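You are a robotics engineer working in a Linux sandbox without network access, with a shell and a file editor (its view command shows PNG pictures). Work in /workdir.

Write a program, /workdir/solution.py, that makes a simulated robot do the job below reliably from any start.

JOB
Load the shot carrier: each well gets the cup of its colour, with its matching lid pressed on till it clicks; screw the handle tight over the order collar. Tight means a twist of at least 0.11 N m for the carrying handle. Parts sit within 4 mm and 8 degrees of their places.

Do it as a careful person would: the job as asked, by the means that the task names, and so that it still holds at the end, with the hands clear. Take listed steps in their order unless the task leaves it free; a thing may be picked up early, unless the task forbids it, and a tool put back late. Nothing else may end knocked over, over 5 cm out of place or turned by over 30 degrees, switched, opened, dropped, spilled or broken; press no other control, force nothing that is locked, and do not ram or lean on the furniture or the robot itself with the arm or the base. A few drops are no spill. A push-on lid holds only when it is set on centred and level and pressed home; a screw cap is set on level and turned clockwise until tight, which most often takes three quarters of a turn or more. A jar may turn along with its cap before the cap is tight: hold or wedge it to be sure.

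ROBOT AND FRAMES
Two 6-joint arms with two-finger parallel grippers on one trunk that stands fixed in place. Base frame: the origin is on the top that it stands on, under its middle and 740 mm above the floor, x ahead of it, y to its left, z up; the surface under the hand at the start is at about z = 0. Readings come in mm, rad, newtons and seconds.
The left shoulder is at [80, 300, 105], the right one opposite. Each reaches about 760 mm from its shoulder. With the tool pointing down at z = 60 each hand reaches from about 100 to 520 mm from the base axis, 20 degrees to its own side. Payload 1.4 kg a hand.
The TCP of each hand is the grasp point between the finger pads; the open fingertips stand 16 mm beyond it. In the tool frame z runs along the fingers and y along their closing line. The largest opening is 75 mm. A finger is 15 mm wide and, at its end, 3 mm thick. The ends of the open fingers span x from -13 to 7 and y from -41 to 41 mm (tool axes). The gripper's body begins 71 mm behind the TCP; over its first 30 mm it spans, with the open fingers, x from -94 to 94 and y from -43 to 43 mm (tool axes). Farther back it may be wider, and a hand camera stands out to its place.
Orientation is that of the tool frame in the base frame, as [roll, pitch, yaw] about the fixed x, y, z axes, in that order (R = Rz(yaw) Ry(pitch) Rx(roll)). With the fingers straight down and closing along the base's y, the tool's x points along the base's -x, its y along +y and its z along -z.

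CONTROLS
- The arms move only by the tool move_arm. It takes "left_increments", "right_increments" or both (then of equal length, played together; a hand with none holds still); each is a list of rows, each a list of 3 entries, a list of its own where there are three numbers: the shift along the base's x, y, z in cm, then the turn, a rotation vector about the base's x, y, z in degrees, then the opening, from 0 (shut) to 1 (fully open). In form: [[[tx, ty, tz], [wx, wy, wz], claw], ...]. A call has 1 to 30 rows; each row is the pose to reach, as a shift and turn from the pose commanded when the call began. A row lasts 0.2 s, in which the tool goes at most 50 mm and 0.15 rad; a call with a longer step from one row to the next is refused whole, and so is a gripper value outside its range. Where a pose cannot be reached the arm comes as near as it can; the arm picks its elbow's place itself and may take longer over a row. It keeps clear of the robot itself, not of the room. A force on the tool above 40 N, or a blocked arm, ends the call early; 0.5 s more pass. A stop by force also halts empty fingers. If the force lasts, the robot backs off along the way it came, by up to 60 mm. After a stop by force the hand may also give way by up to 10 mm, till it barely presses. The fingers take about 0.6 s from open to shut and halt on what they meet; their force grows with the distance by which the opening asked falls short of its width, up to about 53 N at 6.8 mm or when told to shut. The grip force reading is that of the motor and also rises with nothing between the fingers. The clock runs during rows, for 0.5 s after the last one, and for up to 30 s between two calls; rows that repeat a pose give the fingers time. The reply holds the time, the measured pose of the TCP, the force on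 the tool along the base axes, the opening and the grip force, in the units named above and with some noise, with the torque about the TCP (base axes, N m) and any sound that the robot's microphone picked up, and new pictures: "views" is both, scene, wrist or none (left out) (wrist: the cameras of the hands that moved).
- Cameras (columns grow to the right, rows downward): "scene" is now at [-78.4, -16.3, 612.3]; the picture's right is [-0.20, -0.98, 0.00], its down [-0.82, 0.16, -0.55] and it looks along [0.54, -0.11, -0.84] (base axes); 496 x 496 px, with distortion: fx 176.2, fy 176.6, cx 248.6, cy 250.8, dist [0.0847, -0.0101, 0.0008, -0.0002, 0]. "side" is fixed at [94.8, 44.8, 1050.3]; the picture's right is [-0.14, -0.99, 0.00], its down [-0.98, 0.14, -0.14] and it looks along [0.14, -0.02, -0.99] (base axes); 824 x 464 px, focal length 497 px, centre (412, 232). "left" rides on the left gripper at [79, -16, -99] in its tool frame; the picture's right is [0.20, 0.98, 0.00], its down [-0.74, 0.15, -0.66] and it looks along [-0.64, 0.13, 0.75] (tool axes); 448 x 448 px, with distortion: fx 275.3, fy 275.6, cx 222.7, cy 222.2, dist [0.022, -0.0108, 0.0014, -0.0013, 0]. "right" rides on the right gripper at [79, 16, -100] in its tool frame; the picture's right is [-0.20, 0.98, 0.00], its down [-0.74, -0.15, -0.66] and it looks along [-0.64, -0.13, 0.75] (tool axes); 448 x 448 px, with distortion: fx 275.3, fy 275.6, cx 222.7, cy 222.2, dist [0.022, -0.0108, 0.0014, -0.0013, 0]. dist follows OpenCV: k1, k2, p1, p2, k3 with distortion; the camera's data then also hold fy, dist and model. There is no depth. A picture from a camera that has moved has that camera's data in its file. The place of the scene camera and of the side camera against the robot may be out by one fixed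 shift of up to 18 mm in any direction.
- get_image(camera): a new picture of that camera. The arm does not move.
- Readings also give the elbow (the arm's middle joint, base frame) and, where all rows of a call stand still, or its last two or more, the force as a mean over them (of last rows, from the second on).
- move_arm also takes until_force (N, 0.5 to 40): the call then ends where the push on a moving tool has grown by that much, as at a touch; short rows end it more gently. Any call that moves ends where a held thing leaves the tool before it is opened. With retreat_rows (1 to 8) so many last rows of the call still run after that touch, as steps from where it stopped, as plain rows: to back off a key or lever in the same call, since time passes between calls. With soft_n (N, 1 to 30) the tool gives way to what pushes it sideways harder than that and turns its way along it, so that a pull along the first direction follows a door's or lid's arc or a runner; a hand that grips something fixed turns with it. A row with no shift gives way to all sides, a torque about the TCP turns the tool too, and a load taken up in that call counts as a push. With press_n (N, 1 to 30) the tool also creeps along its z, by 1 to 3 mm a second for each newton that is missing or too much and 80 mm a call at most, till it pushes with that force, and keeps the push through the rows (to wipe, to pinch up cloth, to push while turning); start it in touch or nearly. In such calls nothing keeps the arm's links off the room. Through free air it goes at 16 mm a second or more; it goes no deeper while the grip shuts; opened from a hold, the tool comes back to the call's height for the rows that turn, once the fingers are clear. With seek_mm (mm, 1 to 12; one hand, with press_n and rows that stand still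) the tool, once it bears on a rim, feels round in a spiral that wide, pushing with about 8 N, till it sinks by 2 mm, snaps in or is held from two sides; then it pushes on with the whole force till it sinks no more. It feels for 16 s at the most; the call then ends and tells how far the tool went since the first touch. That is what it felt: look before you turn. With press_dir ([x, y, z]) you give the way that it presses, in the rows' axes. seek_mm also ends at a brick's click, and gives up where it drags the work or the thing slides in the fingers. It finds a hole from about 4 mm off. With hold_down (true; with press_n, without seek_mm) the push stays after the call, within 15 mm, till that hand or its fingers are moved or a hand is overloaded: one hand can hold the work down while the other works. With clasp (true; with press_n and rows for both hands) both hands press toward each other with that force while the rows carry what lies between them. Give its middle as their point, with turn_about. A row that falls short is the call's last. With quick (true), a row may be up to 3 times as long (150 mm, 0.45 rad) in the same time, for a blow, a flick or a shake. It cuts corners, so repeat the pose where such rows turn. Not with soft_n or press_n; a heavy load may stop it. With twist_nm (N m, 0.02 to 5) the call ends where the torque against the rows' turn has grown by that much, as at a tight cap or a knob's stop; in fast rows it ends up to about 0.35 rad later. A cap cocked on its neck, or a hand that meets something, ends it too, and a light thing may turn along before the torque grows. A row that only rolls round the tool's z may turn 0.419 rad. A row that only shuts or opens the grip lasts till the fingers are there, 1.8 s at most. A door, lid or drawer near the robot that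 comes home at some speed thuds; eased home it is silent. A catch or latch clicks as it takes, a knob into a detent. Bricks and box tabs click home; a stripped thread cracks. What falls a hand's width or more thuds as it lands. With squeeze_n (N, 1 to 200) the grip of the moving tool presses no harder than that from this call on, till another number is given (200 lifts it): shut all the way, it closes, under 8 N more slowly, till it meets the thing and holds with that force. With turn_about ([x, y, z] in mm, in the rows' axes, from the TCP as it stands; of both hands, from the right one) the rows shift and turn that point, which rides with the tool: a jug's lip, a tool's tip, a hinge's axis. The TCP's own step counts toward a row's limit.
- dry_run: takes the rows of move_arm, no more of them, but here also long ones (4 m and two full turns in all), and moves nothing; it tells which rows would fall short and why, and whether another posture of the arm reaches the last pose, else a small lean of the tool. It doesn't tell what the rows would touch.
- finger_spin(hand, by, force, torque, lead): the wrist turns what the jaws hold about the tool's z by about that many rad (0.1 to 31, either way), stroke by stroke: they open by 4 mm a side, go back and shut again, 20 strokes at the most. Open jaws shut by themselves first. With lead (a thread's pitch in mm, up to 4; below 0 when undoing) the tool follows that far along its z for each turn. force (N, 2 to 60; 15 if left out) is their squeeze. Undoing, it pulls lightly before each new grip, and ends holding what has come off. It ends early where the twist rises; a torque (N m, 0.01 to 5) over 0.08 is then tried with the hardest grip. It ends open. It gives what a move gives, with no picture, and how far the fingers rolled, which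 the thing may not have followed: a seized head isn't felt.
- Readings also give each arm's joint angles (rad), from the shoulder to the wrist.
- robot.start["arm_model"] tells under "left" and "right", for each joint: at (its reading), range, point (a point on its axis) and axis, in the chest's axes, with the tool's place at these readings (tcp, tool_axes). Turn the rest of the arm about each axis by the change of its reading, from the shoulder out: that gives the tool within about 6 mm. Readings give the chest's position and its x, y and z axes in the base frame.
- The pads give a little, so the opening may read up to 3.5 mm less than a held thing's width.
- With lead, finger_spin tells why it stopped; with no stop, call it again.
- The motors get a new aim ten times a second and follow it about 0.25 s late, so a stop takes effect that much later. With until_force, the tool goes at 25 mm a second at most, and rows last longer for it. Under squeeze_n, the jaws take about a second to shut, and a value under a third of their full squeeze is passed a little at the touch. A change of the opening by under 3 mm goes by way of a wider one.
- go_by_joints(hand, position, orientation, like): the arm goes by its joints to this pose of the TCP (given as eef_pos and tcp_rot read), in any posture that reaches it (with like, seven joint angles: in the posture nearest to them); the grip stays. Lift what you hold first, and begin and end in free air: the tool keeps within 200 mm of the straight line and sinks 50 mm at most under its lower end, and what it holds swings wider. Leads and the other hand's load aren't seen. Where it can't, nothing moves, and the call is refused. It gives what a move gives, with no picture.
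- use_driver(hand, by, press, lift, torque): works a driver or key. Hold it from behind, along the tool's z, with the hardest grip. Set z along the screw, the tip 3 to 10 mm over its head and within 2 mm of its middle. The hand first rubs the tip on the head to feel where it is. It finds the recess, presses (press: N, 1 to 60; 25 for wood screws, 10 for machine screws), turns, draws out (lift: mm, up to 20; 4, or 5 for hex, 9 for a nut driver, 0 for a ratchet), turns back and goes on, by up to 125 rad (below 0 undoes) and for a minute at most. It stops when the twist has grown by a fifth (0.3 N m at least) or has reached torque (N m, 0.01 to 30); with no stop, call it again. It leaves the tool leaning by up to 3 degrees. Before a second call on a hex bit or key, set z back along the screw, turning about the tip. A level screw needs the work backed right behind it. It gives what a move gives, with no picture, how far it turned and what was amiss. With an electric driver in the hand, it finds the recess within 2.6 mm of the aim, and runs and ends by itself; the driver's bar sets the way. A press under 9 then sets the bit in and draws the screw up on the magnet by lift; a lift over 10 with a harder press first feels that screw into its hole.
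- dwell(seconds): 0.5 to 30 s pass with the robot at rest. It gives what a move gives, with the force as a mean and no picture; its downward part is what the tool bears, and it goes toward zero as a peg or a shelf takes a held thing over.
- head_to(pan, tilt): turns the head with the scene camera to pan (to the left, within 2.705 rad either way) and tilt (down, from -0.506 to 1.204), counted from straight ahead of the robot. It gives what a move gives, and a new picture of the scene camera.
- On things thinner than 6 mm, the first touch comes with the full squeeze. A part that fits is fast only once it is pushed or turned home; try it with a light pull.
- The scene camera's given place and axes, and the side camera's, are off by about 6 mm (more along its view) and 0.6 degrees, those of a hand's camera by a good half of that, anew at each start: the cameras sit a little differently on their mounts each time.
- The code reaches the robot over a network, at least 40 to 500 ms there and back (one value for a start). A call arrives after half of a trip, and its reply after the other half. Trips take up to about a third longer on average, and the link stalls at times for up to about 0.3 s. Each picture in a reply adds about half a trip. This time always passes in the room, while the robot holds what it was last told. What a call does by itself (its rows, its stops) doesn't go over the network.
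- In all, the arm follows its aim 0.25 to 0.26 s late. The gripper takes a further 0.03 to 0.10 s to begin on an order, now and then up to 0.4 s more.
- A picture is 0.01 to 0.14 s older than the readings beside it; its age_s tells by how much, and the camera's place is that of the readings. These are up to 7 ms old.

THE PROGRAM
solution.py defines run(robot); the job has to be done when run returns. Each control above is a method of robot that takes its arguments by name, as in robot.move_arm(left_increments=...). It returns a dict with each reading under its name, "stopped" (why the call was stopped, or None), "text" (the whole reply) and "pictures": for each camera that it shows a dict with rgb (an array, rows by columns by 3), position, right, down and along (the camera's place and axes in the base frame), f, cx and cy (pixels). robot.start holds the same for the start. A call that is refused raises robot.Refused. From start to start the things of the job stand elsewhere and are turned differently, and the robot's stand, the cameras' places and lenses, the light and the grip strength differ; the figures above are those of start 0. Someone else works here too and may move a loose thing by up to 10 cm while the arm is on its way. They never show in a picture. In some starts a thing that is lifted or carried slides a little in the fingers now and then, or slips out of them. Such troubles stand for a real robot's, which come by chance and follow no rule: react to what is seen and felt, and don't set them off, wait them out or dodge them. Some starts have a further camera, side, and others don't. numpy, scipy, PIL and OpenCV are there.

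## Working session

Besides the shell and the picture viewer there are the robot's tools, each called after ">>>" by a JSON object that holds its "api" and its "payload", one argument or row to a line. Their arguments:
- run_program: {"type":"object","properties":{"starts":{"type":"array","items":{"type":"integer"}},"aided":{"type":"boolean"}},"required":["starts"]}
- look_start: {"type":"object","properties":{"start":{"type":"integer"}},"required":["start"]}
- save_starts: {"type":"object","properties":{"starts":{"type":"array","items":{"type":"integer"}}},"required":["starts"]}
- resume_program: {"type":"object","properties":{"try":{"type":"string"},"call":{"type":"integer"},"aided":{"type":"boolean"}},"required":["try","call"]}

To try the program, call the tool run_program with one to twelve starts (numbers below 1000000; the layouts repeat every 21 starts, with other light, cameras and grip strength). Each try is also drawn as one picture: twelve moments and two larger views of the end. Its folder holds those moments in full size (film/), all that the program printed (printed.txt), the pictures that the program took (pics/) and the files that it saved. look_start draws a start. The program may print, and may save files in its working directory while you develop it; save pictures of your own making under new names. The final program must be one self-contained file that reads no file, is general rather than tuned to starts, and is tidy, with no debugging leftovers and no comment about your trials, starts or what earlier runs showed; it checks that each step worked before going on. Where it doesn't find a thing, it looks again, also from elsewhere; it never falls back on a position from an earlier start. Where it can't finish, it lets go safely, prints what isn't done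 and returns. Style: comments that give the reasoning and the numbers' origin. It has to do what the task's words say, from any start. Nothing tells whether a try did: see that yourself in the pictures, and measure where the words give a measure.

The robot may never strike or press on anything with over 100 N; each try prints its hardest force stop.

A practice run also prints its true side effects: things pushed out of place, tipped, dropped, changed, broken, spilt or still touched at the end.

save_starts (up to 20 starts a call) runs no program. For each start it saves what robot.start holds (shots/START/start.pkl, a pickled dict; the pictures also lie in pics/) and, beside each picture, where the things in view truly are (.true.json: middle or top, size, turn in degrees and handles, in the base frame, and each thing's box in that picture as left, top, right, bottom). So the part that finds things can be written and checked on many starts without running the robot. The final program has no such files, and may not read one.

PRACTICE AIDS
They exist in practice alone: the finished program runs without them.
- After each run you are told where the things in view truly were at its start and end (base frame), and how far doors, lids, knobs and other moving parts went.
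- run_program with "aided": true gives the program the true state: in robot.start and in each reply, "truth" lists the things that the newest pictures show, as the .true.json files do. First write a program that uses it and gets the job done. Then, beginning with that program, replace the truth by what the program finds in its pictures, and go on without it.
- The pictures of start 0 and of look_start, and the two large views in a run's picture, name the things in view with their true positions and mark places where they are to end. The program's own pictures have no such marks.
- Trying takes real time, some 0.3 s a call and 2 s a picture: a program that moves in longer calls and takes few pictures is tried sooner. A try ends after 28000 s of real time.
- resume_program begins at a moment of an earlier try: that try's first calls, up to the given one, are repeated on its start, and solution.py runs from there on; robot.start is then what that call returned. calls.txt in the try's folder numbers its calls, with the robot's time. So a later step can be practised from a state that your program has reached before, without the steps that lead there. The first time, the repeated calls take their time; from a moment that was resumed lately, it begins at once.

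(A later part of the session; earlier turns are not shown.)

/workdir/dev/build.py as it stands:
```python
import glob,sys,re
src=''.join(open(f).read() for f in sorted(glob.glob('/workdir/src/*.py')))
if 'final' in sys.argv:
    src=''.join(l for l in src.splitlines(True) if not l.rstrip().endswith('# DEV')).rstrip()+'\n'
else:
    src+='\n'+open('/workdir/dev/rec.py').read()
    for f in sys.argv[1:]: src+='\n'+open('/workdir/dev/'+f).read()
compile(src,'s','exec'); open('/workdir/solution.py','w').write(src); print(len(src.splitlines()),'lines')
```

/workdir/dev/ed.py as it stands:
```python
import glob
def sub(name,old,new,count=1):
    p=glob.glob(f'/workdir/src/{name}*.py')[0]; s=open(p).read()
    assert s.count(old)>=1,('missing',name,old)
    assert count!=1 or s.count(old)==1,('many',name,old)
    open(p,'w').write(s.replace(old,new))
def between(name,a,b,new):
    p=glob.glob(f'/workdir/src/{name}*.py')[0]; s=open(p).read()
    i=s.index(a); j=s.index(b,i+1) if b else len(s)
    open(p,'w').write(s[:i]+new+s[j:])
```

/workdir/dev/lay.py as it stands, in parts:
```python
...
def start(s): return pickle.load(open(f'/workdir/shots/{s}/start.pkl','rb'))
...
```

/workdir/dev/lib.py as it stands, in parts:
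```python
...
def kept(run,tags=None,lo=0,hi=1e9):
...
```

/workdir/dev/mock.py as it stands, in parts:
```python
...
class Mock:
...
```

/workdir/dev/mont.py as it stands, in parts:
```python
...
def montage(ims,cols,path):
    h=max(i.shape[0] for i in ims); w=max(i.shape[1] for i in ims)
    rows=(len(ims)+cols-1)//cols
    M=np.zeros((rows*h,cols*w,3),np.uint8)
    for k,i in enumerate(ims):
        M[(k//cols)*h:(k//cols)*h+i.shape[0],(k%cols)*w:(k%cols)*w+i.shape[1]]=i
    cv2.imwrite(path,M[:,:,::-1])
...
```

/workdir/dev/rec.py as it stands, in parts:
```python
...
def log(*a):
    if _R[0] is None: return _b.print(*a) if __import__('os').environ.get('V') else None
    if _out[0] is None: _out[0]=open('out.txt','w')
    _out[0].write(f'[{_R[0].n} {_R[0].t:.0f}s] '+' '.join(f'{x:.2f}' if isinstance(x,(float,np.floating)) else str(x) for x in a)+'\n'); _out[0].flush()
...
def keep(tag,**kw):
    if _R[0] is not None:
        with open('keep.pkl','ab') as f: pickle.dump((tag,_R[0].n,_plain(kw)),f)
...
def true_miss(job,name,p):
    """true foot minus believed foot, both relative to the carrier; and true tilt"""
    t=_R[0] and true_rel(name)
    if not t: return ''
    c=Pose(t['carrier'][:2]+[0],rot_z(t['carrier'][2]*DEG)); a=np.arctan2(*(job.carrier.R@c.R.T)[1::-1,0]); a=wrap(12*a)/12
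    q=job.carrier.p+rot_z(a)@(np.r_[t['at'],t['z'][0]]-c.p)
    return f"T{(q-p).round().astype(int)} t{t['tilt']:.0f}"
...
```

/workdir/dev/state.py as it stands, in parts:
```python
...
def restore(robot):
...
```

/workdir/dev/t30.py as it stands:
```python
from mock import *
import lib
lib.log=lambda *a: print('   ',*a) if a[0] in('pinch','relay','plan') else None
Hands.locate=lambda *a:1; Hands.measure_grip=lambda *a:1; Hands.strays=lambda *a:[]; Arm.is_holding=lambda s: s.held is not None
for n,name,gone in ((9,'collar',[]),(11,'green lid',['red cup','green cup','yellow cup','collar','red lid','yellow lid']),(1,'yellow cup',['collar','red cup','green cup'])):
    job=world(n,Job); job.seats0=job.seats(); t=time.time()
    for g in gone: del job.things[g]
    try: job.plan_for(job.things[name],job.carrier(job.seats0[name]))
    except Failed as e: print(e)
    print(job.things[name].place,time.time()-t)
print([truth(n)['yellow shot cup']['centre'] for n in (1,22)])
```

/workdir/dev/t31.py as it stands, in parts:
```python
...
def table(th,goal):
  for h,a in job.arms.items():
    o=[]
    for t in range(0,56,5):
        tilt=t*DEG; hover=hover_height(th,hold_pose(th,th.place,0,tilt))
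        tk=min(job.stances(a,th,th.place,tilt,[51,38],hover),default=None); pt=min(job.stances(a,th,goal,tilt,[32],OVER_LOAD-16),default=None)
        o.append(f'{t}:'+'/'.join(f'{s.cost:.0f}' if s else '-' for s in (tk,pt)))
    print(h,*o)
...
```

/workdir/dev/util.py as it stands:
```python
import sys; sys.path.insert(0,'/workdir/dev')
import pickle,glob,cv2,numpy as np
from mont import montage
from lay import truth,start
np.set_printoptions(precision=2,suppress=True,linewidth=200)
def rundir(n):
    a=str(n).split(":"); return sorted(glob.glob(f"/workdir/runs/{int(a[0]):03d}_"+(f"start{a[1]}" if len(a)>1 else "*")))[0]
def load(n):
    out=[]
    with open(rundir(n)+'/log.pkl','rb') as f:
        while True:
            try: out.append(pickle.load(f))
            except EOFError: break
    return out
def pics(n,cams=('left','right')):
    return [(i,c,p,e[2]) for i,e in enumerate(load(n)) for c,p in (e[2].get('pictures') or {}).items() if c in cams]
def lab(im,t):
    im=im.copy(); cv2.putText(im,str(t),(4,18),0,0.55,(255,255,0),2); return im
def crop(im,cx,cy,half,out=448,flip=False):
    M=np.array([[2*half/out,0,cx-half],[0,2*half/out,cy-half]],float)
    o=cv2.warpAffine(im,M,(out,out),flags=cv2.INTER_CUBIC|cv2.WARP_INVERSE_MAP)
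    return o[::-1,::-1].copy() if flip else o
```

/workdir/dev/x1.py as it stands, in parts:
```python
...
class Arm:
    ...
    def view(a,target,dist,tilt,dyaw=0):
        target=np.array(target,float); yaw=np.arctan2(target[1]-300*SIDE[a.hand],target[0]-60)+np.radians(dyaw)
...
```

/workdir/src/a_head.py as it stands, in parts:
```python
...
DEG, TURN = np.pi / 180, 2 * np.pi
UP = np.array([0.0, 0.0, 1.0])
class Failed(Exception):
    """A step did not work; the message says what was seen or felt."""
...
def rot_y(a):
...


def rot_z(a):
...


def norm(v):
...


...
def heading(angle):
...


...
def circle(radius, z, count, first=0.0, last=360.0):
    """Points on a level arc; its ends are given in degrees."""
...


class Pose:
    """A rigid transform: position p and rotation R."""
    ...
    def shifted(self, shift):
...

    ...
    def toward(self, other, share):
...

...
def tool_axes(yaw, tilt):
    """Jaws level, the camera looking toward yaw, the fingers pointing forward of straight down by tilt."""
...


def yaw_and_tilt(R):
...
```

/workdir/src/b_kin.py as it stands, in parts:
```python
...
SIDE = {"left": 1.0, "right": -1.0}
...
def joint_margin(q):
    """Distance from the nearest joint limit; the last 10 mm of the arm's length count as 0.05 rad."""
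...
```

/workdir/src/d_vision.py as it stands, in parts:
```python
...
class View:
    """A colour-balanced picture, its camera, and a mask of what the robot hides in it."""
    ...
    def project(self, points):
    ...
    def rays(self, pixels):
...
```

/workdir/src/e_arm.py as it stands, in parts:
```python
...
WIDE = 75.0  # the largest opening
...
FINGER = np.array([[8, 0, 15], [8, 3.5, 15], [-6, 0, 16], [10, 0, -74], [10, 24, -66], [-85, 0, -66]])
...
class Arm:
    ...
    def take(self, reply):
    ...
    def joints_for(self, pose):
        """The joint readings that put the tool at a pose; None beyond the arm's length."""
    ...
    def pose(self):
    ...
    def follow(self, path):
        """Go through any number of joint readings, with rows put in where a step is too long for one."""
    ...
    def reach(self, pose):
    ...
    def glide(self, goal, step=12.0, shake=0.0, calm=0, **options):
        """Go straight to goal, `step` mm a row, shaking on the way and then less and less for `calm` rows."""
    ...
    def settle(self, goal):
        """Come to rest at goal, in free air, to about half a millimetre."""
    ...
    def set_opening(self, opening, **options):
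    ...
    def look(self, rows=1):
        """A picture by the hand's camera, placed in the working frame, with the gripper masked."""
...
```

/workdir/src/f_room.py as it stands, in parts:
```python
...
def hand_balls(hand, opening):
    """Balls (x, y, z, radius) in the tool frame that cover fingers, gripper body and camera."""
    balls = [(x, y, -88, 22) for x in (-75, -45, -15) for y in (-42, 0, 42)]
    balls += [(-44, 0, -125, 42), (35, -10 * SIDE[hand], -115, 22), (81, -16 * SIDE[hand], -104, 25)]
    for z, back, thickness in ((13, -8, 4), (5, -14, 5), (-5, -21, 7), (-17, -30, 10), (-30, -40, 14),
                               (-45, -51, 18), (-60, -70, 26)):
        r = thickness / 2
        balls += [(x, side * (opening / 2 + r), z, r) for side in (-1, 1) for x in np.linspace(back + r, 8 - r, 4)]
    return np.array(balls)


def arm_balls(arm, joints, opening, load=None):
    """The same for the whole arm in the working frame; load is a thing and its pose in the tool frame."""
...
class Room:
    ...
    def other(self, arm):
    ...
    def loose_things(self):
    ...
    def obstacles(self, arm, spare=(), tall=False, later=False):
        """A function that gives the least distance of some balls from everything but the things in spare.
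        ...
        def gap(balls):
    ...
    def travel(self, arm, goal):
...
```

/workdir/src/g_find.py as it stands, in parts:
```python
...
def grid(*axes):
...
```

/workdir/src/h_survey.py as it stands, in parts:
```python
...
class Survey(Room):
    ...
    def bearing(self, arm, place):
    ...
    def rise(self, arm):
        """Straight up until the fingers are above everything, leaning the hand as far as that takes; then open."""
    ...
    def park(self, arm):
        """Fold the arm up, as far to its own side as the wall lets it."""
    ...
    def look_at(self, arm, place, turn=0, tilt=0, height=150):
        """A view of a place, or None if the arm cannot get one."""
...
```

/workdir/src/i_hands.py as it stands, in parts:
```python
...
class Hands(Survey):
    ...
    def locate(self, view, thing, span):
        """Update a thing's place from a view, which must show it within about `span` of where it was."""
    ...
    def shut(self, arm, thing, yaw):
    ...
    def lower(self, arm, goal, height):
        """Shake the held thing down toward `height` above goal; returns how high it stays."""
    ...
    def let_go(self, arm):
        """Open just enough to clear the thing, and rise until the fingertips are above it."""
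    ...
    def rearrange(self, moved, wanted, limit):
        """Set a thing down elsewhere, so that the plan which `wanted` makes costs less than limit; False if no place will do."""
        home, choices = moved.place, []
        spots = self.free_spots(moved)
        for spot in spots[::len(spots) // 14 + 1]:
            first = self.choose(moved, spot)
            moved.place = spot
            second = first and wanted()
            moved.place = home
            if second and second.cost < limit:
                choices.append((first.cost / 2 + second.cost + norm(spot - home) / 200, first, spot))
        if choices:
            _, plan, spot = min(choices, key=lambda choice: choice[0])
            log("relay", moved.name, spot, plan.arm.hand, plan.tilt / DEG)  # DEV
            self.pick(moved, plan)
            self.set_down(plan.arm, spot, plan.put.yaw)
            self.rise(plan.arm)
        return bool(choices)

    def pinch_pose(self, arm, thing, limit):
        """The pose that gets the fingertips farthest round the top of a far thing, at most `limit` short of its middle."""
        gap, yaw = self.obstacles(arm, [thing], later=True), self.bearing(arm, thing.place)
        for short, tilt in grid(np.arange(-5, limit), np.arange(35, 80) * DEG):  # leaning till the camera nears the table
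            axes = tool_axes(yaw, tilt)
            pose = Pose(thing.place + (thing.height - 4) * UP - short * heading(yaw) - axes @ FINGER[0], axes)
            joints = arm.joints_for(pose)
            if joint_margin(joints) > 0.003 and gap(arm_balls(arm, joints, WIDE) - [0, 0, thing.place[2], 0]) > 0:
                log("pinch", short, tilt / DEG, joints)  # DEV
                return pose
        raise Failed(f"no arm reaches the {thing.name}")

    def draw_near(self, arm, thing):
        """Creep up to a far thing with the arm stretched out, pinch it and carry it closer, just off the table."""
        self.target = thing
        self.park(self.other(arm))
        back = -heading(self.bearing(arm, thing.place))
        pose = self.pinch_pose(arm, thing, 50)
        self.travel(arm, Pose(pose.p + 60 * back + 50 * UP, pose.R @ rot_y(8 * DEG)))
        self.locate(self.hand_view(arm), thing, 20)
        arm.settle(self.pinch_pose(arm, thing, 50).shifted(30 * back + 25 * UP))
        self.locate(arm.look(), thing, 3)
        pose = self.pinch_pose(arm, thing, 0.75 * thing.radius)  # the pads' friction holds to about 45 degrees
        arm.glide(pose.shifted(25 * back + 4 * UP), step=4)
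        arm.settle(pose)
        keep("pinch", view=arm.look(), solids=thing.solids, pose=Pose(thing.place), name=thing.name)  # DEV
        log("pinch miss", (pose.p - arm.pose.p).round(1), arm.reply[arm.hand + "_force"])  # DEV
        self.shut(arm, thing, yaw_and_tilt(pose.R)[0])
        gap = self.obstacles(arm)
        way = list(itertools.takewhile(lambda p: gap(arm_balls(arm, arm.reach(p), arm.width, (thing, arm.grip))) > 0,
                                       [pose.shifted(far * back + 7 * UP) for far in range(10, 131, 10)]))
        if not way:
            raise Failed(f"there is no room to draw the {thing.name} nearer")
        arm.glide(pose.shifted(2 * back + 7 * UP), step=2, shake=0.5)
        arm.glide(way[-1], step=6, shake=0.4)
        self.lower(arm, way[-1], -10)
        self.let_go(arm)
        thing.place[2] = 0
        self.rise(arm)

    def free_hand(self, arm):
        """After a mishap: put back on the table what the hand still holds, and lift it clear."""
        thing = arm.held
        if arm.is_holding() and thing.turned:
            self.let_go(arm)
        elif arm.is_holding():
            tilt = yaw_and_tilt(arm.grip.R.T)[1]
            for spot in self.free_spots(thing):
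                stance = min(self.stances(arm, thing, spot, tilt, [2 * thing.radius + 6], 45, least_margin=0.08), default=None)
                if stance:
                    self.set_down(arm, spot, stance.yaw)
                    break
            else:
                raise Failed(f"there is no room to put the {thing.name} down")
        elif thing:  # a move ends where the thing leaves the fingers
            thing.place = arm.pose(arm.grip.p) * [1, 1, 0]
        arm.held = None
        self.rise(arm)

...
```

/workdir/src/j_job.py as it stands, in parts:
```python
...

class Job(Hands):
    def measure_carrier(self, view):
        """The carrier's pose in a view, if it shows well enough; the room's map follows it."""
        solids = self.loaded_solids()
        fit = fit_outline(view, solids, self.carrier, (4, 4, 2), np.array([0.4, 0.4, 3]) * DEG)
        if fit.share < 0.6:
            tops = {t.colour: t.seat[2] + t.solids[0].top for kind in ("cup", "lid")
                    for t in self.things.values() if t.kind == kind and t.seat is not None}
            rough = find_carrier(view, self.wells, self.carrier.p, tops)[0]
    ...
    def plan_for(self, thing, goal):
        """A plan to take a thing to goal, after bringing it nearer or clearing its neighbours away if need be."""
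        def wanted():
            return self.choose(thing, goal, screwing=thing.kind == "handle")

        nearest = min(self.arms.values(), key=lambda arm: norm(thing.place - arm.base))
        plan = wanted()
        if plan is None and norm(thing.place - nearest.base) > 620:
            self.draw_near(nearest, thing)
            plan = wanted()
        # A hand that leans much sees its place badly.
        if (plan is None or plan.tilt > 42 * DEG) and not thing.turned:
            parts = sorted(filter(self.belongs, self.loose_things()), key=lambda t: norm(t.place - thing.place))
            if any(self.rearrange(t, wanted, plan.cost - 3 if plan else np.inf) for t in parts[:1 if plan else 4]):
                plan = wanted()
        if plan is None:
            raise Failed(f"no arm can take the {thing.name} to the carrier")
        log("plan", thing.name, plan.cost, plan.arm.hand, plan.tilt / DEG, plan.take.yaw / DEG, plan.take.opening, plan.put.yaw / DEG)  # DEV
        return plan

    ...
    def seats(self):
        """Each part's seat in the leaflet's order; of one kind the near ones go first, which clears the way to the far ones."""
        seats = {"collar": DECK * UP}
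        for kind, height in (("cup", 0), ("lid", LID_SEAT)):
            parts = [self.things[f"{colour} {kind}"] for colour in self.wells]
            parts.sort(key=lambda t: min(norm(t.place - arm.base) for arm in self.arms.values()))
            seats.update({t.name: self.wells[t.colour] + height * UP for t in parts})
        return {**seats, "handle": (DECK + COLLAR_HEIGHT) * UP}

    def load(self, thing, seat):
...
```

View /workdir/out/m.png

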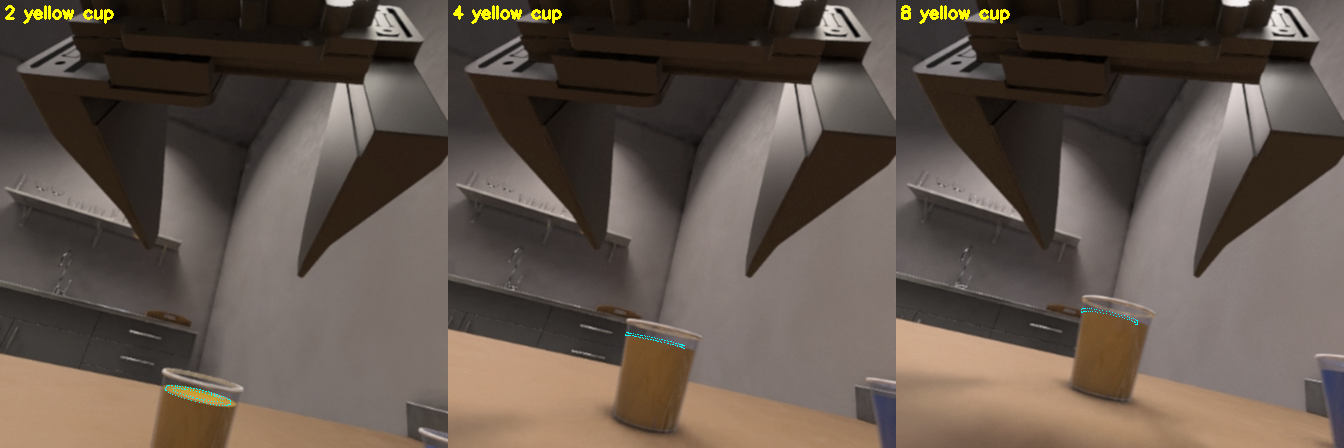

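```bash
cd /workdir/dev; cat > x7.py <<'EOF'
def run(robot):
    S=restore(robot); job=S.job; arm=job.arms['left']; th=job.things['yellow cup']; p0=th.place.copy()
    job.park(job.other(arm))
    yaw=job.bearing(arm,th.place); P=Pose(p0-75*heading(yaw)+110*UP,tool_axes(yaw,74*DEG))
    job.travel(arm,P)
    for back,z,t in ((135,150,50),(95,150,58),(80,125,58),(60,110,62),(50,90,64)):
        try:
            arm.settle(Pose(p0-back*heading(yaw)+z*UP,tool_axes(yaw,t*DEG))); th.place=p0.copy(); job.locate(arm.look(),th,8)
        except Failed as e: log(e)
    arm.glide(P)
    for z in range(75,30,-5):
        g=Pose([*P.p[:2],z],P.R); arm.glide(g,step=2,shake=0.7,calm=6)
        b=arm_balls(arm,arm.joints,WIDE)
        log(z,(arm.pose.p-g.p).round(1),yaw_and_tilt(arm.pose.R)[1]/DEG,'ball',(b[:-2,2]-b[:-2,3]).min(),arm.reply['left_force'])
        if arm.pose.p[2]-z>16: break
    arm.glide(P)
_run=run
def run(robot):
    try: _run(robot)
    except Exception as e: log(_tb.format_exc())
EOF
python3 build.py state.py x7.py
```

```text
1769 lines
```

>>> {"api": "resume_program", "payload": {
  "try": "019_start1",
  "call": 164,
  "aided": true
}}

```text
start 1: the program ran to its end; ended at 450 s after 12 calls; force stops 0; side effects: none; picture: runs/021_start1/film.png
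truly, at the start (base frame, mm): shot carrier middle [415.0, -53.0, 25.0], turned -169.0 degrees; green shot cup middle [600.0, 57.0, 26.0], turned -107.0 degrees; yellow shot cup middle [767.0, 37.0, 26.0], turned -104.0 degrees; red shot cup middle [511.0, -194.0, 26.0], turned -122.0 degrees; order collar middle [309.0, -210.0, 10.0], turned 114.0 degrees; green shot lid middle [255.0, 5.0, 6.0], turned -146.0 degrees; yellow shot lid middle [276.0, 154.0, 6.0], turned -166.0 degrees; red shot lid middle [76.0, -123.0, 6.0], turned -44.0 degrees; carrying handle middle [87.0, -160.0, 52.0], turned 127.0 degrees; leaflet middle [444.0, -357.0, 133.0], turned -180.0 degrees; blue shot lid middle [170.0, -100.0, 6.0], turned 180.0 degrees; blue shot cup middle [730.0, -120.0, 26.0], turned 180.0 degrees
truly, at the end (base frame, mm): shot carrier middle [415.0, -53.0, 25.0], turned -169.0 degrees; green shot cup middle [367.0, -35.0, 42.0], turned -125.0 degrees; yellow shot cup middle [767.0, 37.0, 26.0], turned -104.0 degrees; red shot cup middle [451.0, -20.0, 42.0], turned -99.0 degrees; order collar middle [415.0, -52.0, 26.0], turned 169.0 degrees; green shot lid middle [255.0, 5.0, 6.0], turned -146.0 degrees; yellow shot lid middle [276.0, 154.0, 6.0], turned -166.0 degrees; red shot lid middle [76.0, -123.0, 6.0], turned -44.0 degrees; carrying handle middle [87.0, -160.0, 52.0], turned 127.0 degrees; blue shot cup middle [730.0, -120.0, 26.0], turned 180.0 degrees; blue shot lid middle [170.0, -100.0, 6.0], turned 180.0 degrees; leaflet middle [444.0, -357.0, 133.0], turned -180.0 degrees
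```

```bash
cd /workdir/dev; ./o 21 | cut -c1-150 | head -30
```

```text
== /workdir/runs/021_start1/out.txt
[2 425s] settle left [1.5 -2.2 1.1] [3. 13. -26. 6. 1. 2.]
[3 426s] locate yellow cup 0.97 108 [-0.4 0.9 4.5] [771. 56.5 4.5] T[1 -7 -4] t0
[4 430s] settle left [-0.2 0.1 -3.4] [-1. -13. 36. -18. -3. -2.]
[5 431s] locate yellow cup 0.90 123 [1.4 1.6 5.7] [772.8 57.2 5.7] T[-1 -8 -6] t0
[5 431s] the left arm does not reach [686. 86. 139.]
[5 431s] the left arm does not reach [695. 83. 132.]
[5 431s] the left arm does not reach [724. 72. 90.]
[7 438s] 75 [0.4 0.2 6.5] 74.62 ball 5.99 [-2.9, 0.7, 0.1]
[8 441s] 70 [0.3 0.9 6.8] 74.84 ball 0.84 [-1.7, 0, 0.8]
[9 444s] 65 [0.9 0.8 8. ] 74.73 ball -2.69 [0, -0.6, 0.8]
[10 446s] 60 [1.9 -0.1 13.9] 75.70 ball -3.96 [-3.7, 1.1, 1.2]
[11 449s] 55 [3.1 -1.1 20. ] 76.22 ball -3.87 [0.1, 0.5, 2.3]
```

```bash
cd /workdir/dev; python3 - <<'EOF'
from ed import *
sub('i_','''gap(arm_balls(arm, joints, WIDE) - [0, 0, thing.place[2], 0]) > 0:''','''gap(arm_balls(arm, joints, WIDE) + spare) > 0:''')
sub('i_','''self.bearing(arm, thing.place)
        for short''','''self.bearing(arm, thing.place)
        spare = [0, 0, 5 - thing.place[2], 0]  # the camera's ball is 5 mm larger than the camera
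        for short''')
between('i_','''        back = -heading(self.bearing''','''        pose = self.pinch_pose(arm, thing, 0.75''','''        view = self.look_at(arm, thing.place)
        if view is None:
            raise Failed(f"no arm gets near the {thing.name}")
        self.locate(view, thing, 15)
        back, pose = -heading(self.bearing(arm, thing.place)), self.pinch_pose(arm, thing, 40)
        closer = Pose(pose.p + 70 * back + 55 * UP, pose.R @ rot_y(10 * DEG))
        self.travel(arm, closer)
        arm.settle(closer)
        self.locate(arm.look(), thing, 3)
''')
sub('i_','''0.75 * thing.radius)  # the pads' friction holds to about 45 degrees
        arm.glide(pose.shifted(25 * back + 4 * UP), step=4)
''','''0.9 * thing.radius)
        arm.settle(pose.shifted(35 * back + 8 * UP))
''')
EOF
cat > x7.py <<'EOF'
def run(robot):
    S=restore(robot); job=S.job
    job.load(job.things[S.name],S.seat); log('DONE')
_run=run
def run(robot):
    try: _run(robot)
    except Exception as e: log(_tb.format_exc())
EOF
python3 build.py state.py x7.py
```

```text
1760 lines
```

>>> {"api": "resume_program", "payload": {
  "try": "019_start1",
  "call": 164,
  "aided": true
}}

```text
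start 1: the program ran to its end; ended at 602 s after 87 calls; force stops 0; side effects: none; picture: runs/022_start1/film.png
truly, at the start (base frame, mm): shot carrier middle [415.0, -53.0, 25.0], turned -169.0 degrees; green shot cup middle [600.0, 57.0, 26.0], turned -107.0 degrees; yellow shot cup middle [767.0, 37.0, 26.0], turned -104.0 degrees; red shot cup middle [511.0, -194.0, 26.0], turned -122.0 degrees; order collar middle [309.0, -210.0, 10.0], turned 114.0 degrees; green shot lid middle [255.0, 5.0, 6.0], turned -146.0 degrees; yellow shot lid middle [276.0, 154.0, 6.0], turned -166.0 degrees; red shot lid middle [76.0, -123.0, 6.0], turned -44.0 degrees; carrying handle middle [87.0, -160.0, 52.0], turned 127.0 degrees; leaflet middle [444.0, -357.0, 133.0], turned -180.0 degrees; blue shot lid middle [170.0, -100.0, 6.0], turned 180.0 degrees; blue shot cup middle [730.0, -120.0, 26.0], turned 180.0 degrees
truly, at the end (base frame, mm): shot carrier middle [415.0, -53.0, 25.0], turned -169.0 degrees; green shot cup middle [367.0, -35.0, 42.0], turned -125.0 degrees; yellow shot cup middle [775.0, 36.0, 26.0], turned -107.0 degrees; red shot cup middle [451.0, -20.0, 42.0], turned -99.0 degrees; order collar middle [415.0, -52.0, 26.0], turned 169.0 degrees; green shot lid middle [255.0, 5.0, 6.0], turned -146.0 degrees; yellow shot lid middle [276.0, 154.0, 6.0], turned -166.0 degrees; red shot lid middle [76.0, -123.0, 6.0], turned -44.0 degrees; carrying handle middle [87.0, -160.0, 52.0], turned 127.0 degrees; blue shot lid middle [170.0, -100.0, 6.0], turned 180.0 degrees; blue shot cup middle [730.0, -120.0, 26.0], turned 180.0 degrees; leaflet middle [444.0, -357.0, 133.0], turned -180.0 degrees
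```

```bash
cd /workdir/dev; ./o 22 "carrier 0|line up" | cut -c1-150 | head -50
```

```text
== /workdir/runs/022_start1/out.txt
[2 419s] locate yellow cup 0.95 21 [1.1 0.8 0.9] [772.4 56.4 0.9] T[-1 -7 -1] t0
[2 419s] pinch 20.00 69.00 [0.35 1.35 0.36 0.27 1.57 -0. ]
[4 426s] settle left [1.5 -1.9 0.9] [1. 2. 0. -13. -2. -1.]
[5 426s] locate yellow cup 0.77 82 [-1.1 -0.1 2.8] [771.2 56.3 3.7] T[0 -7 -4] t0
[5 426s] pinch 20.00 69.00 [0.35 1.33 0.39 0.25 1.57 -0. ]
[6 431s] settle left [0.1 1.2 0.6] [-1. -1. -1. 5. 2. 1.]
[7 435s] settle left [0.1 -0.4 1.3] [0. -10. 19. -14. -1. -2.]
[8 436s] pinch miss [0. 1. -1.2] [-0.9, 0.6, 0]
[9 442s] gripped 0.80 0.10
[9 442s] FAILED the fingers shut to 1 mm on the yellow cup
[17 458s] seek yellow cup 0 3 [772. 56. 0.] 0.77 T[0 -6 0] t0
[19 460s] locate yellow cup 0.95 20 [2. 0.3 0.7] [773.7 56.3 0.7] T[-2 -7 -1] t0
[19 460s] pinch 21.00 69.00 [0.35 1.36 0.34 0.28 1.57 -0. ]
[21 467s] settle left [-0.1 -0.6 -2.1] [1. 5. -5. 4. 3. 4.]
[22 468s] locate yellow cup 0.73 78 [-2.2 -0.1 3.2] [771.5 56.2 3.9] T[0 -7 -4] t0
[22 468s] pinch 20.00 69.00 [0.35 1.34 0.38 0.26 1.57 -0. ]
[23 472s] settle left [0.1 -0.5 5.2] [0. -7. -3. 4. -1. 0.]
[24 476s] settle left [1.3 0.4 -1.2] [-1. 21. -37. 14. 2. 3.]
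[25 477s] pinch miss [-1.3 -0.5 1.2] [3.2, -1.1, 0.2]
[26 482s] gripped 0.00 0.10
[26 482s] FAILED the fingers shut to 0 mm on the yellow cup
[34 499s] seek yellow cup 0 3 [778. 55. 0.] 0.74 T[1 -6 0] t0
[36 501s] locate yellow cup 1.00 20 [2. -0.3 1.2] [780.3 54.4 1.2] T[-1 -6 -1] t0
[36 501s] pinch 28.00 69.00 [0.35 1.36 0.34 0.28 1.57 -0. ]
[38 508s] settle left [-1.1 0.8 -4.3] [-1. -4. 20. -11. -2. -5.]
[39 509s] locate yellow cup 0.76 75 [-1.7 0.9 2.6] [778.7 55.3 3.8] T[1 -7 -4] t0
[39 509s] FAILED no arm reaches the yellow cup
[46 522s] seek yellow cup 0 3 [778. 55. 0.] 0.76 T[2 -6 0] t0
[48 525s] locate yellow cup 0.95 21 [1.6 -3.2 0.4] [779.5 51.5 0.4] T[0 -3 0] t0
[48 525s] pinch 28.00 69.00 [0.35 1.36 0.34 0.27 1.57 -0. ]
[50 531s] settle left [-0.1 -0.4 2.9] [0. -5. 2. -2. -0. 3.]
[51 532s] locate yellow cup 0.73 77 [-0.8 3.7 3.4] [778.7 55.1 3.7] T[1 -7 -4] t0
[51 532s] FAILED no arm reaches the yellow cup
[58 545s] seek yellow cup 0 3 [778. 55. 0.] 0.74 T[2 -6 0] t0
[60 548s] locate yellow cup 0.95 21 [3.1 -1.1 0.2] [780.9 53.6 0.2] T[-1 -5 0] t0
[60 548s] pinch 29.00 69.00 [0.35 1.35 0.37 0.26 1.57 -0. ]
[62 554s] settle left [0.4 0.6 0.7] [-1. 1. -3. 2. 0. -1.]
[63 555s] locate yellow cup 0.73 78 [-1.7 1.3 3.5] [779.2 54.9 3.7] T[0 -6 -4] t0
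[63 555s] FAILED no arm reaches the yellow cup
[70 568s] seek yellow cup 0 3 [777. 55. 0.] 0.74 T[2 -6 0] t0
[72 571s] locate yellow cup 1.00 21 [2.3 -2.1 0.4] [779.7 52.6 0.4] T[0 -4 0] t0
[72 571s] pinch 28.00 69.00 [0.35 1.36 0.35 0.27 1.57 -0. ]
[74 578s] settle left [0.2 0.1 2. ] [-1. 4. -16. 14. -3. -1.]
[75 578s] locate yellow cup 0.75 80 [-1.1 2.3 3.3] [778.6 54.9 3.7] T[1 -6 -4] t0
[75 578s] FAILED no arm reaches the yellow cup
[82 591s] seek yellow cup 0 3 [779. 55. 0.] 0.75 T[0 -7 0] t0
[84 594s] locate yellow cup 1.00 20 [1.1 -0.9 0. ] [780.3 54.2 0. ] T[-1 -6 0] t0
[84 594s] pinch 28.00 69.00 [0.35 1.36 0.36 0.27 1.57 -0. ]
[86 601s] settle left [0.3 -0.2 -3. ] [-0. 6. -1. -1. -2. -1.]
```

```bash
cd /workdir/dev; cat > t33.py <<'EOF'
from lib import *
ims=[]
for k in kept(sys.argv[1],['pinch'])[:3]:
    im=k.view.rgb.clip(0,255).astype(np.uint8)
    for x,y in k.view.project(k.pose(circle(25,51,60))): im[int(round(y)),int(round(x))]=(0,255,255)
    ims.append(lab(crop(im,224,160,150,520,True),k.n))
montage(ims,len(ims),'../out/m.png')
EOF
python3 t33.py 22
```

```text
(no output)
```

View /workdir/out/m.png

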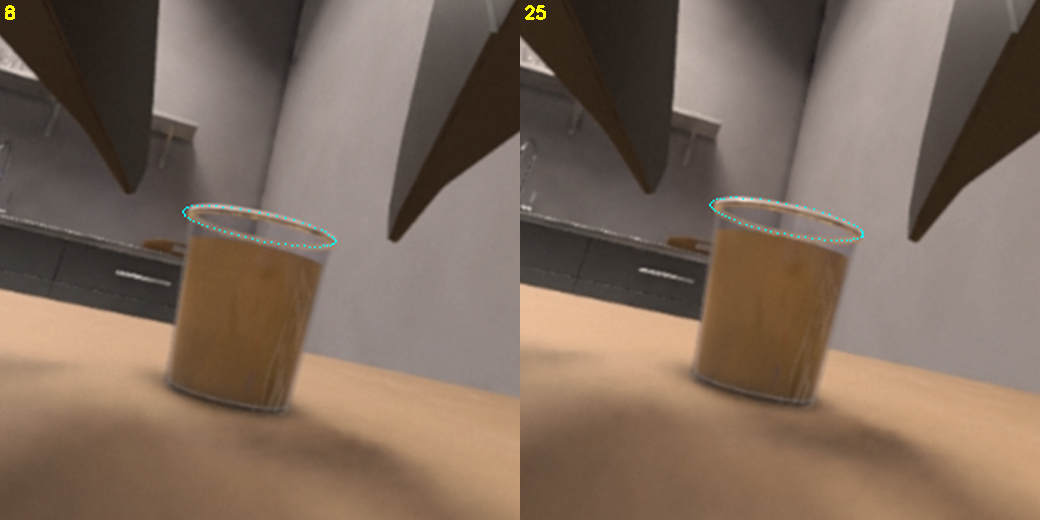

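```bash
cd /workdir/dev; cat > t34.py <<'EOF'
from mock import *
ims=[]
for n,cam,h in ((0,'side','left'),(7,'scene','left'),(7,'scene','right')):
    job=Job(Mock(n)); a=job.arms[h]; v=View(job.robot.start['pictures'][cam]); c=v.project(a.pose([-20,0,-70])); half=70 if cam=='side' else 45
    im=crop((255*(v.rgb.clip(0,255)/255)**0.55).astype(np.uint8),c[0],c[1],half,500); k=500/(2*half)
    for *p,r in hand_balls(h,75):
        if r>15:
            q=a.pose(p); px=(v.project(q)-c+half)*k; cv2.circle(im,tuple(px.astype(int)),int(k*r*v.focal[0]/((q-v.pose.p)@v.pose.R[:,2])),(0,255,255),1)
    for y in (-94,94): cv2.circle(im,tuple(((v.project(a.pose([-44,y,-75]))-c+half)*k).astype(int)),3,(255,0,255),-1)
    ims.append(im)
montage(ims,3,'../out/m.png')
k=kept('20:1',['locate'])[0]; job=[q for q in kept('19:1',['load'])][0].job; v=k.view; v.pose=job.arms['left'].mount
for px in ((447-20,447-70),(447-445,447-30),(447-436,447-8)):
    r=v.rays(np.array(px,float)); print([(v.pose.p+r*(z-v.pose.p[2])/r[2]).round() for z in (-62,-66,-71)])
EOF
python3 t34.py
```

```text
[array([-10.,  77., -62.]), array([ -1.,  68., -66.]), array([ 10.,  56., -71.])]
[array([-92., -86., -62.]), array([-75., -79., -66.]), array([-53., -70., -71.])]
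[array([-134.,  -93.,  -62.]), array([-113.,  -85.,  -66.]), array([-86., -76., -71.])]
```

View /workdir/out/m.png

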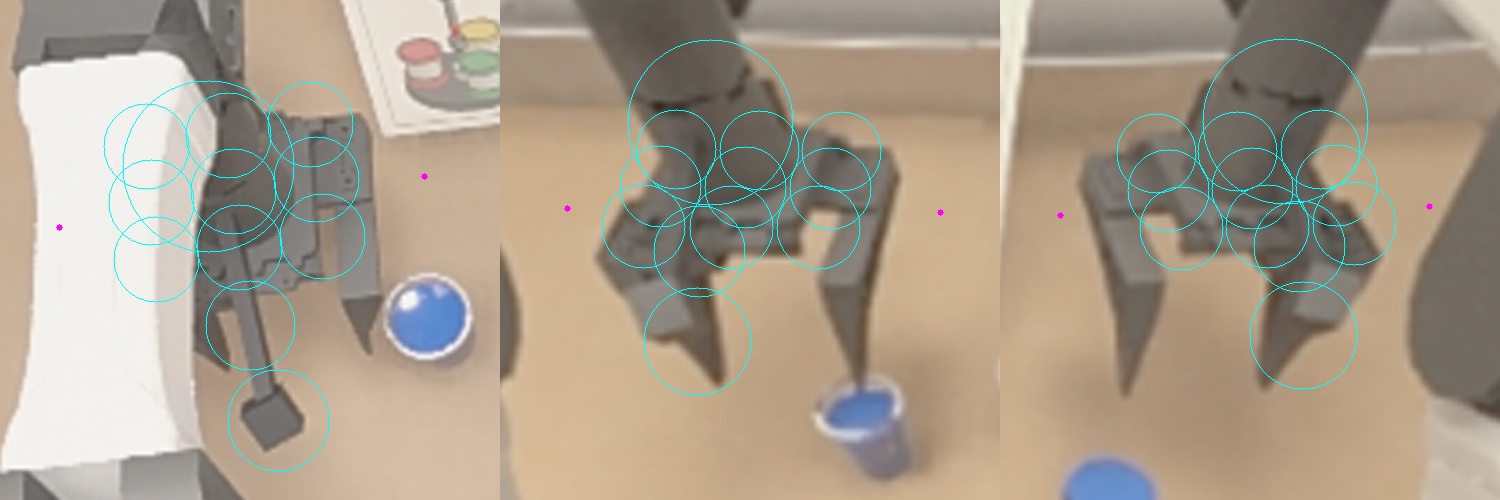

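```bash
cd /workdir/dev; cat > /tmp/e4.py <<'EOF'
from ed import *
import re
sub('f_','''    balls = [(x, y, -88, 22) for x in (-75, -45, -15) for y in (-42, 0, 42)]
''','''    balls = [(x, side * max(20, opening / 2 + 8), -88, 22) for x in (-75, -45, -15) for side in (-1, 0, 1)]
''')
between('i_','    def pinch_pose(','    def free_hand(','')
open('/workdir/src/i_reach.py','w').write('''# ---------------------------------------------------------------------------- things at the edge of reach

class Reaching(Hands):
    """Brings nearer what is too far away to be taken from above."""

    def nearest_arm(self, thing):
        return min(self.arms.values(), key=lambda arm: norm(thing.place - arm.base))

    def distance(self, thing):
        return norm((thing.place - self.nearest_arm(thing).base)[:2])

    def pinch_pose(self, arm, thing):
        """The pose that gets the fingertips farthest round the top of a thing, and how far short of its middle they end."""
        gap, yaw = self.obstacles(arm, [thing], later=True), self.bearing(arm, thing.place)
        spare = [0, 0, 3 - thing.place[2], 0]  # the camera's ball is a little larger than the camera
        for short, tilt in grid(np.arange(-5, 45, 2), np.arange(35, 75) * DEG):  # leaning till the camera nears the table
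            axes = tool_axes(yaw, tilt)
            pose = Pose(thing.place + 0.85 * (thing.height - 3) * UP - short * heading(yaw) - axes @ FINGER[0], axes)
            joints = arm.joints_for(pose)
            if joint_margin(joints) > 0.006 and gap(arm_balls(arm, joints, WIDE) + spare) > 0:
                log("pinch", short, tilt / DEG, joints)  # DEV
                return pose, short
        raise Failed(f"no arm reaches the {thing.name}")

    def pinch_and_draw(self, arm, thing, pose):
        """Pinch a thing with the arm stretched out, and carry it up to 13 cm back, just off the table."""
        yaw = yaw_and_tilt(pose.R)[0]
        arm.settle(pose.shifted(8 * UP - 35 * heading(yaw)))
        arm.settle(pose)
        keep("pinch", view=arm.look(), solids=thing.solids, pose=Pose(thing.place), name=thing.name)  # DEV
        log("pinch miss", (pose.p - arm.pose.p).round(1), arm.reply[arm.hand + "_force"])  # DEV
        self.shut(arm, thing, yaw)
        gap = self.obstacles(arm)
        way = list(itertools.takewhile(lambda p: gap(arm_balls(arm, arm.reach(p), WIDE, (thing, arm.grip))) > 0,
                                       [pose.shifted(7 * UP - back * heading(yaw)) for back in range(2, 133, 10)]))
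        if not way:
            raise Failed(f"there is no room to draw the {thing.name} nearer")
        arm.glide(way[0], step=2, shake=0.5)
        arm.glide(way[-1], step=6, shake=0.4)
        self.lower(arm, way[-1], -11)
        self.let_go(arm)

    def slide_aside(self, arm, thing):
        """Slide a thing 8 cm toward the other arm and a little inward, with the edge of the shut fingers.

        Rolled onto its side, the hand has its camera out of the table's way and reaches 3 cm farther.
        """
        def behind(place):
            for hook in np.arange(20, -9, -1) * DEG:
                axes = tool_axes(self.bearing(arm, place) + side * hook, 71 * DEG) @ rot_z(side * 90 * DEG)
                pose = Pose(place + 21 * UP - axes @ [4 + thing.radius, 0, 5], axes)  # so low that a cup cannot tip
                if joint_margin(arm.joints_for(pose)) > 0.006:
                    return pose
            raise Failed(f"no arm reaches the {thing.name}")

        def way_down(pose):
            """From a level hand in free air to just beside the thing."""
            beside = pose * Pose([-18, 0, -4])
            above = beside.shifted(140 * UP - 90 * heading(self.bearing(arm, pose.p)))
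            level = Pose(above.p, tool_axes(self.bearing(arm, above.p), 62 * DEG))
            return [a.toward(b, share) for a, b in ((level, above), (above, beside)) for share in np.linspace(0, 1, 14)]

        side, place, pushes = -SIDE[arm.hand], thing.place, []
        for _ in range(21):
            pushes.append(behind(place))
            place = place + 4 * pushes[-1].R[:, 0]
        down, up = way_down(pushes[0]), way_down(pushes[-1])[::-1]
        pushes = [down[-1].toward(pushes[0], share) for share in (0.25, 0.5, 0.75)] + pushes
        gap = self.obstacles(arm, [thing])
        if min(gap(arm_balls(arm, arm.reach(pose), 0)) for pose in down + pushes + up) < 0 or any(
                norm(t.place - place) < t.radius + thing.radius for t in self.things.values() if t is not thing):
            raise Failed(f"there is no room to slide the {thing.name} nearer")
        self.travel(arm, down[0])
        arm.set_opening(0)
        arm.follow(map(arm.reach, down[:-1]))
        arm.settle(down[-2])
        arm.settle(down[-1])
        keep("pinch", view=arm.look(), solids=thing.solids, pose=Pose(thing.place), name=thing.name)  # DEV
        log("beside", (down[-1].p - arm.pose.p).round(1), arm.reply[arm.hand + "_force"], place)  # DEV
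        arm.follow(map(arm.reach, pushes))
        thing.place = place
        keep("pinch", view=arm.look(), solids=thing.solids, pose=Pose(thing.place), name=thing.name)  # DEV
        log("slid aside", (pushes[-1].p - arm.pose.p).round(1), true_miss(self, thing.name, place))  # DEV
        arm.follow(map(arm.reach, up))

    def bring_nearer(self, thing):
        arm, self.target = self.nearest_arm(thing), thing
        self.park(self.other(arm))
        view = self.look_at(arm, thing.place)
        if view is None:
            raise Failed(f"no arm gets near the {thing.name}")
        self.locate(view, thing, 15)
        pose, _ = self.pinch_pose(arm, thing)
        closer = Pose(pose.p + 55 * UP - 70 * heading(self.bearing(arm, pose.p)), pose.R @ rot_y(10 * DEG))
        self.travel(arm, closer)
        arm.settle(closer)
        self.locate(arm.look(), thing, 3)
        pose, short = self.pinch_pose(arm, thing)
        if short < thing.radius / 3:  # farther off, a round thing would be squeezed out forward
            self.pinch_and_draw(arm, thing, pose)
        else:
            self.slide_aside(arm, thing)
        thing.place[2] = 0
        self.rise(arm)


''')
sub('j_','class Job(Hands):','class Job(Reaching):')
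between('j_','        nearest = min(self.arms','        # A hand that leans much','''        plan = wanted()
        for _ in range(3):
            if plan is None and self.distance(thing) > 610:
                self.bring_nearer(thing)
                plan = wanted()
''')
sub('j_','''            parts = [self.things[f"{colour} {kind}"] for colour in self.wells]
            parts.sort(key=lambda t: min(norm(t.place - arm.base) for arm in self.arms.values()))
''','''            parts = sorted((self.things[f"{colour} {kind}"] for colour in self.wells), key=self.distance)
''')
EOF
PYTHONPATH=. python3 /tmp/e4.py; python3 t30.py; python3 build.py state.py x7.py
```

```text
    plan collar 54.37862447494715 left 20.0 -70.68734898886163 38.0 -56.428672684650266
[488.  46.   0.] 0.25568127632141113
    pinch -5.0 48.0 [-0.15  1.22  0.51  0.57  1.57 -0.  ]
    pinch -5.0 48.0 [-0.15  1.22  0.51  0.57  1.57 -0.  ]
    plan green lid 12.444543996270927 right 25.0 -8.420695532015642 75.0 31.805930133456336
[ 591.42 -378.67    0.  ] 0.299635648727417
    pinch 15.0 66.0 [ 0.36  1.33  0.39  0.27  1.57 -0.  ]
    pinch 15.0 66.0 [ 0.36  1.33  0.39  0.27  1.57 -0.  ]
the left arm does not reach [748.  11.  24.]
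[767.  37.   0.] 0.23323678970336914
[[767.0, 37.0, 26.0], [767.0, 37.0, 26.0]]
1821 lines
```

```bash
cd /workdir/dev; ./o 19:9 | grep -E "plan|relay" | cut -c1-100; python3 - <<'EOF'
from ed import *
sub('i_r','''            beside = pose * Pose([-18, 0, -4])
            above = beside.shifted(140 * UP - 90 * heading(self.bearing(arm, pose.p)))
            level = Pose(above.p, tool_axes(self.bearing(arm, above.p), 62 * DEG))
''','''            yaw = self.bearing(arm, pose.p)
            beside = pose.shifted(rot_z(yaw) @ [-3, -18 * side, 0])
            above = beside.shifted(140 * UP - 90 * heading(yaw))
            level = Pose(above.p, tool_axes(yaw, 62 * DEG))
''')
between('j_','        # A hand that leans much','        if plan is None:\n            raise','''        # A hand that leans much sees its place badly; a stance that costs 20 leaves the fingers some 4 mm of room.
        cramped = plan is None or plan.take.cost > 20
        if (cramped or plan.tilt > 42 * DEG) and not thing.turned:
            parts = sorted(filter(self.belongs, self.loose_things()), key=lambda t: norm(t.place - thing.place))
            if any(self.rearrange(t, wanted, plan.cost - 3 if plan else np.inf) for t in parts[:4 if cramped else 1]):
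                plan = wanted()
''')
sub('i_h','''            second = first and wanted()
''','''            second = first and first.take.cost < 20 and wanted()
''')
EOF
python3 t30.py; python3 build.py state.py x7.py
```

```text
[65 151s] plan collar 39.55 left 0.00 78.57 51.00 -60.11
[88 222s] plan green cup 12.77 left 10.00 -33.21 74.00 -73.25
[108 273s] plan yellow cup 12.78 right 10.00 40.43 74.00 67.16
[130 333s] plan red cup 12.77 left 10.00 -15.03 74.00 -78.10
[156 406s] plan red lid 18.34 right 15.00 2.85 75.00 79.40
[168 446s] plan red lid 18.34 right 15.00 -15.22 75.00 79.40
[194 515s] plan yellow lid 20.97 right 25.00 92.81 75.00 67.07
[220 581s] plan green lid 19.20 right 25.00 2.91 75.00 69.03
[243 643s] plan handle 13.00 left 20.00 -38.19 56.00 -10.09
    relay handle [390. 180.   0.] left 20.0
    plan collar 27.152841933593173 left 20.0 -10.687348988861634 51.0 -56.428672684650266
[488.  46.   0.] 11.933886289596558
    pinch -5.0 48.0 [-0.15  1.22  0.51  0.57  1.57 -0.  ]
    pinch -5.0 48.0 [-0.15  1.22  0.51  0.57  1.57 -0.  ]
    plan green lid 12.444543996270927 right 25.0 -8.420695532015642 75.0 31.805930133456336
[ 591.42 -378.67    0.  ] 0.31099748611450195
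    pinch 15.0 66.0 [ 0.36  1.33  0.39  0.27  1.57 -0.  ]
    pinch 15.0 66.0 [ 0.36  1.33  0.39  0.27  1.57 -0.  ]
    pinch -5.0 60.99999999999999 [0.38 1.28 0.41 0.39 1.57 0.  ]
    pinch -5.0 60.99999999999999 [0.38 1.28 0.41 0.39 1.57 0.  ]
    plan yellow cup 20.621923683313668 right 35.0 21.60035121672198 74.0 28.4987042791176
[603.41 -84.85   0.  ] 1.0720233917236328
[[767.0, 37.0, 26.0], [767.0, 37.0, 26.0]]
1823 lines
```

```bash
cd /workdir; ls; ls dev src; wc -l src/*.py; cat dev/x7.py; cat dev/build.py
```

```text
dev
out
pics
runs
shots
solution.py
src
start0
dev:
arm0.py
build.py
ed.py
embed.py
kin.py
lay.py
lib.py
mock.py
mont.py
o
rec.py
s
show.py
state.py
t1.py
t10.py
t11.py
t12.py
t13.py
t14.py
t15.py
t16.py
t17.py
t18.py
t19.py
t2.py
t20.py
t21.py
t22.py
t23.py
t24.py
t25.py
t26.py
t27.py
t28.py
t29.py
t3.py
t30.py
t31.py
t32.py
t33.py
t34.py
t4.py
t5.py
t6.py
t7.py
t8.py
t9.py
util.py
vis0.py
x1.py
x2.py
x3.py
x4.py
x5.py
x6.py
x7.py

src:
a_head.py
b_kin.py
c_parts.py
d_vision.py
e_arm.py
f_room.py
g_find.py
h_survey.py
i_hands.py
i_reach.py
j_job.py
z_run.py
  118 src/a_head.py
   57 src/b_kin.py
   41 src/c_parts.py
  220 src/d_vision.py
  187 src/e_arm.py
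  176 src/f_room.py
  117 src/g_find.py
  238 src/h_survey.py
  247 src/i_hands.py
  107 src/i_reach.py
  211 src/j_job.py
   17 src/z_run.py
 1736 total
def run(robot):
    S=restore(robot); job=S.job
    job.load(job.things[S.name],S.seat); log('DONE')
_run=run
def run(robot):
    try: _run(robot)
    except Exception as e: log(_tb.format_exc())
import glob,sys,re
src=''.join(open(f).read() for f in sorted(glob.glob('/workdir/src/*.py')))
if 'final' in sys.argv:
    src=''.join(l for l in src.splitlines(True) if not l.rstrip().endswith('# DEV')).rstrip()+'\n'
else:
    src+='\n'+open('/workdir/dev/rec.py').read()
    for f in sys.argv[1:]: src+='\n'+open('/workdir/dev/'+f).read()
compile(src,'s','exec'); open('/workdir/solution.py','w').write(src); print(len(src.splitlines()),'lines')
```

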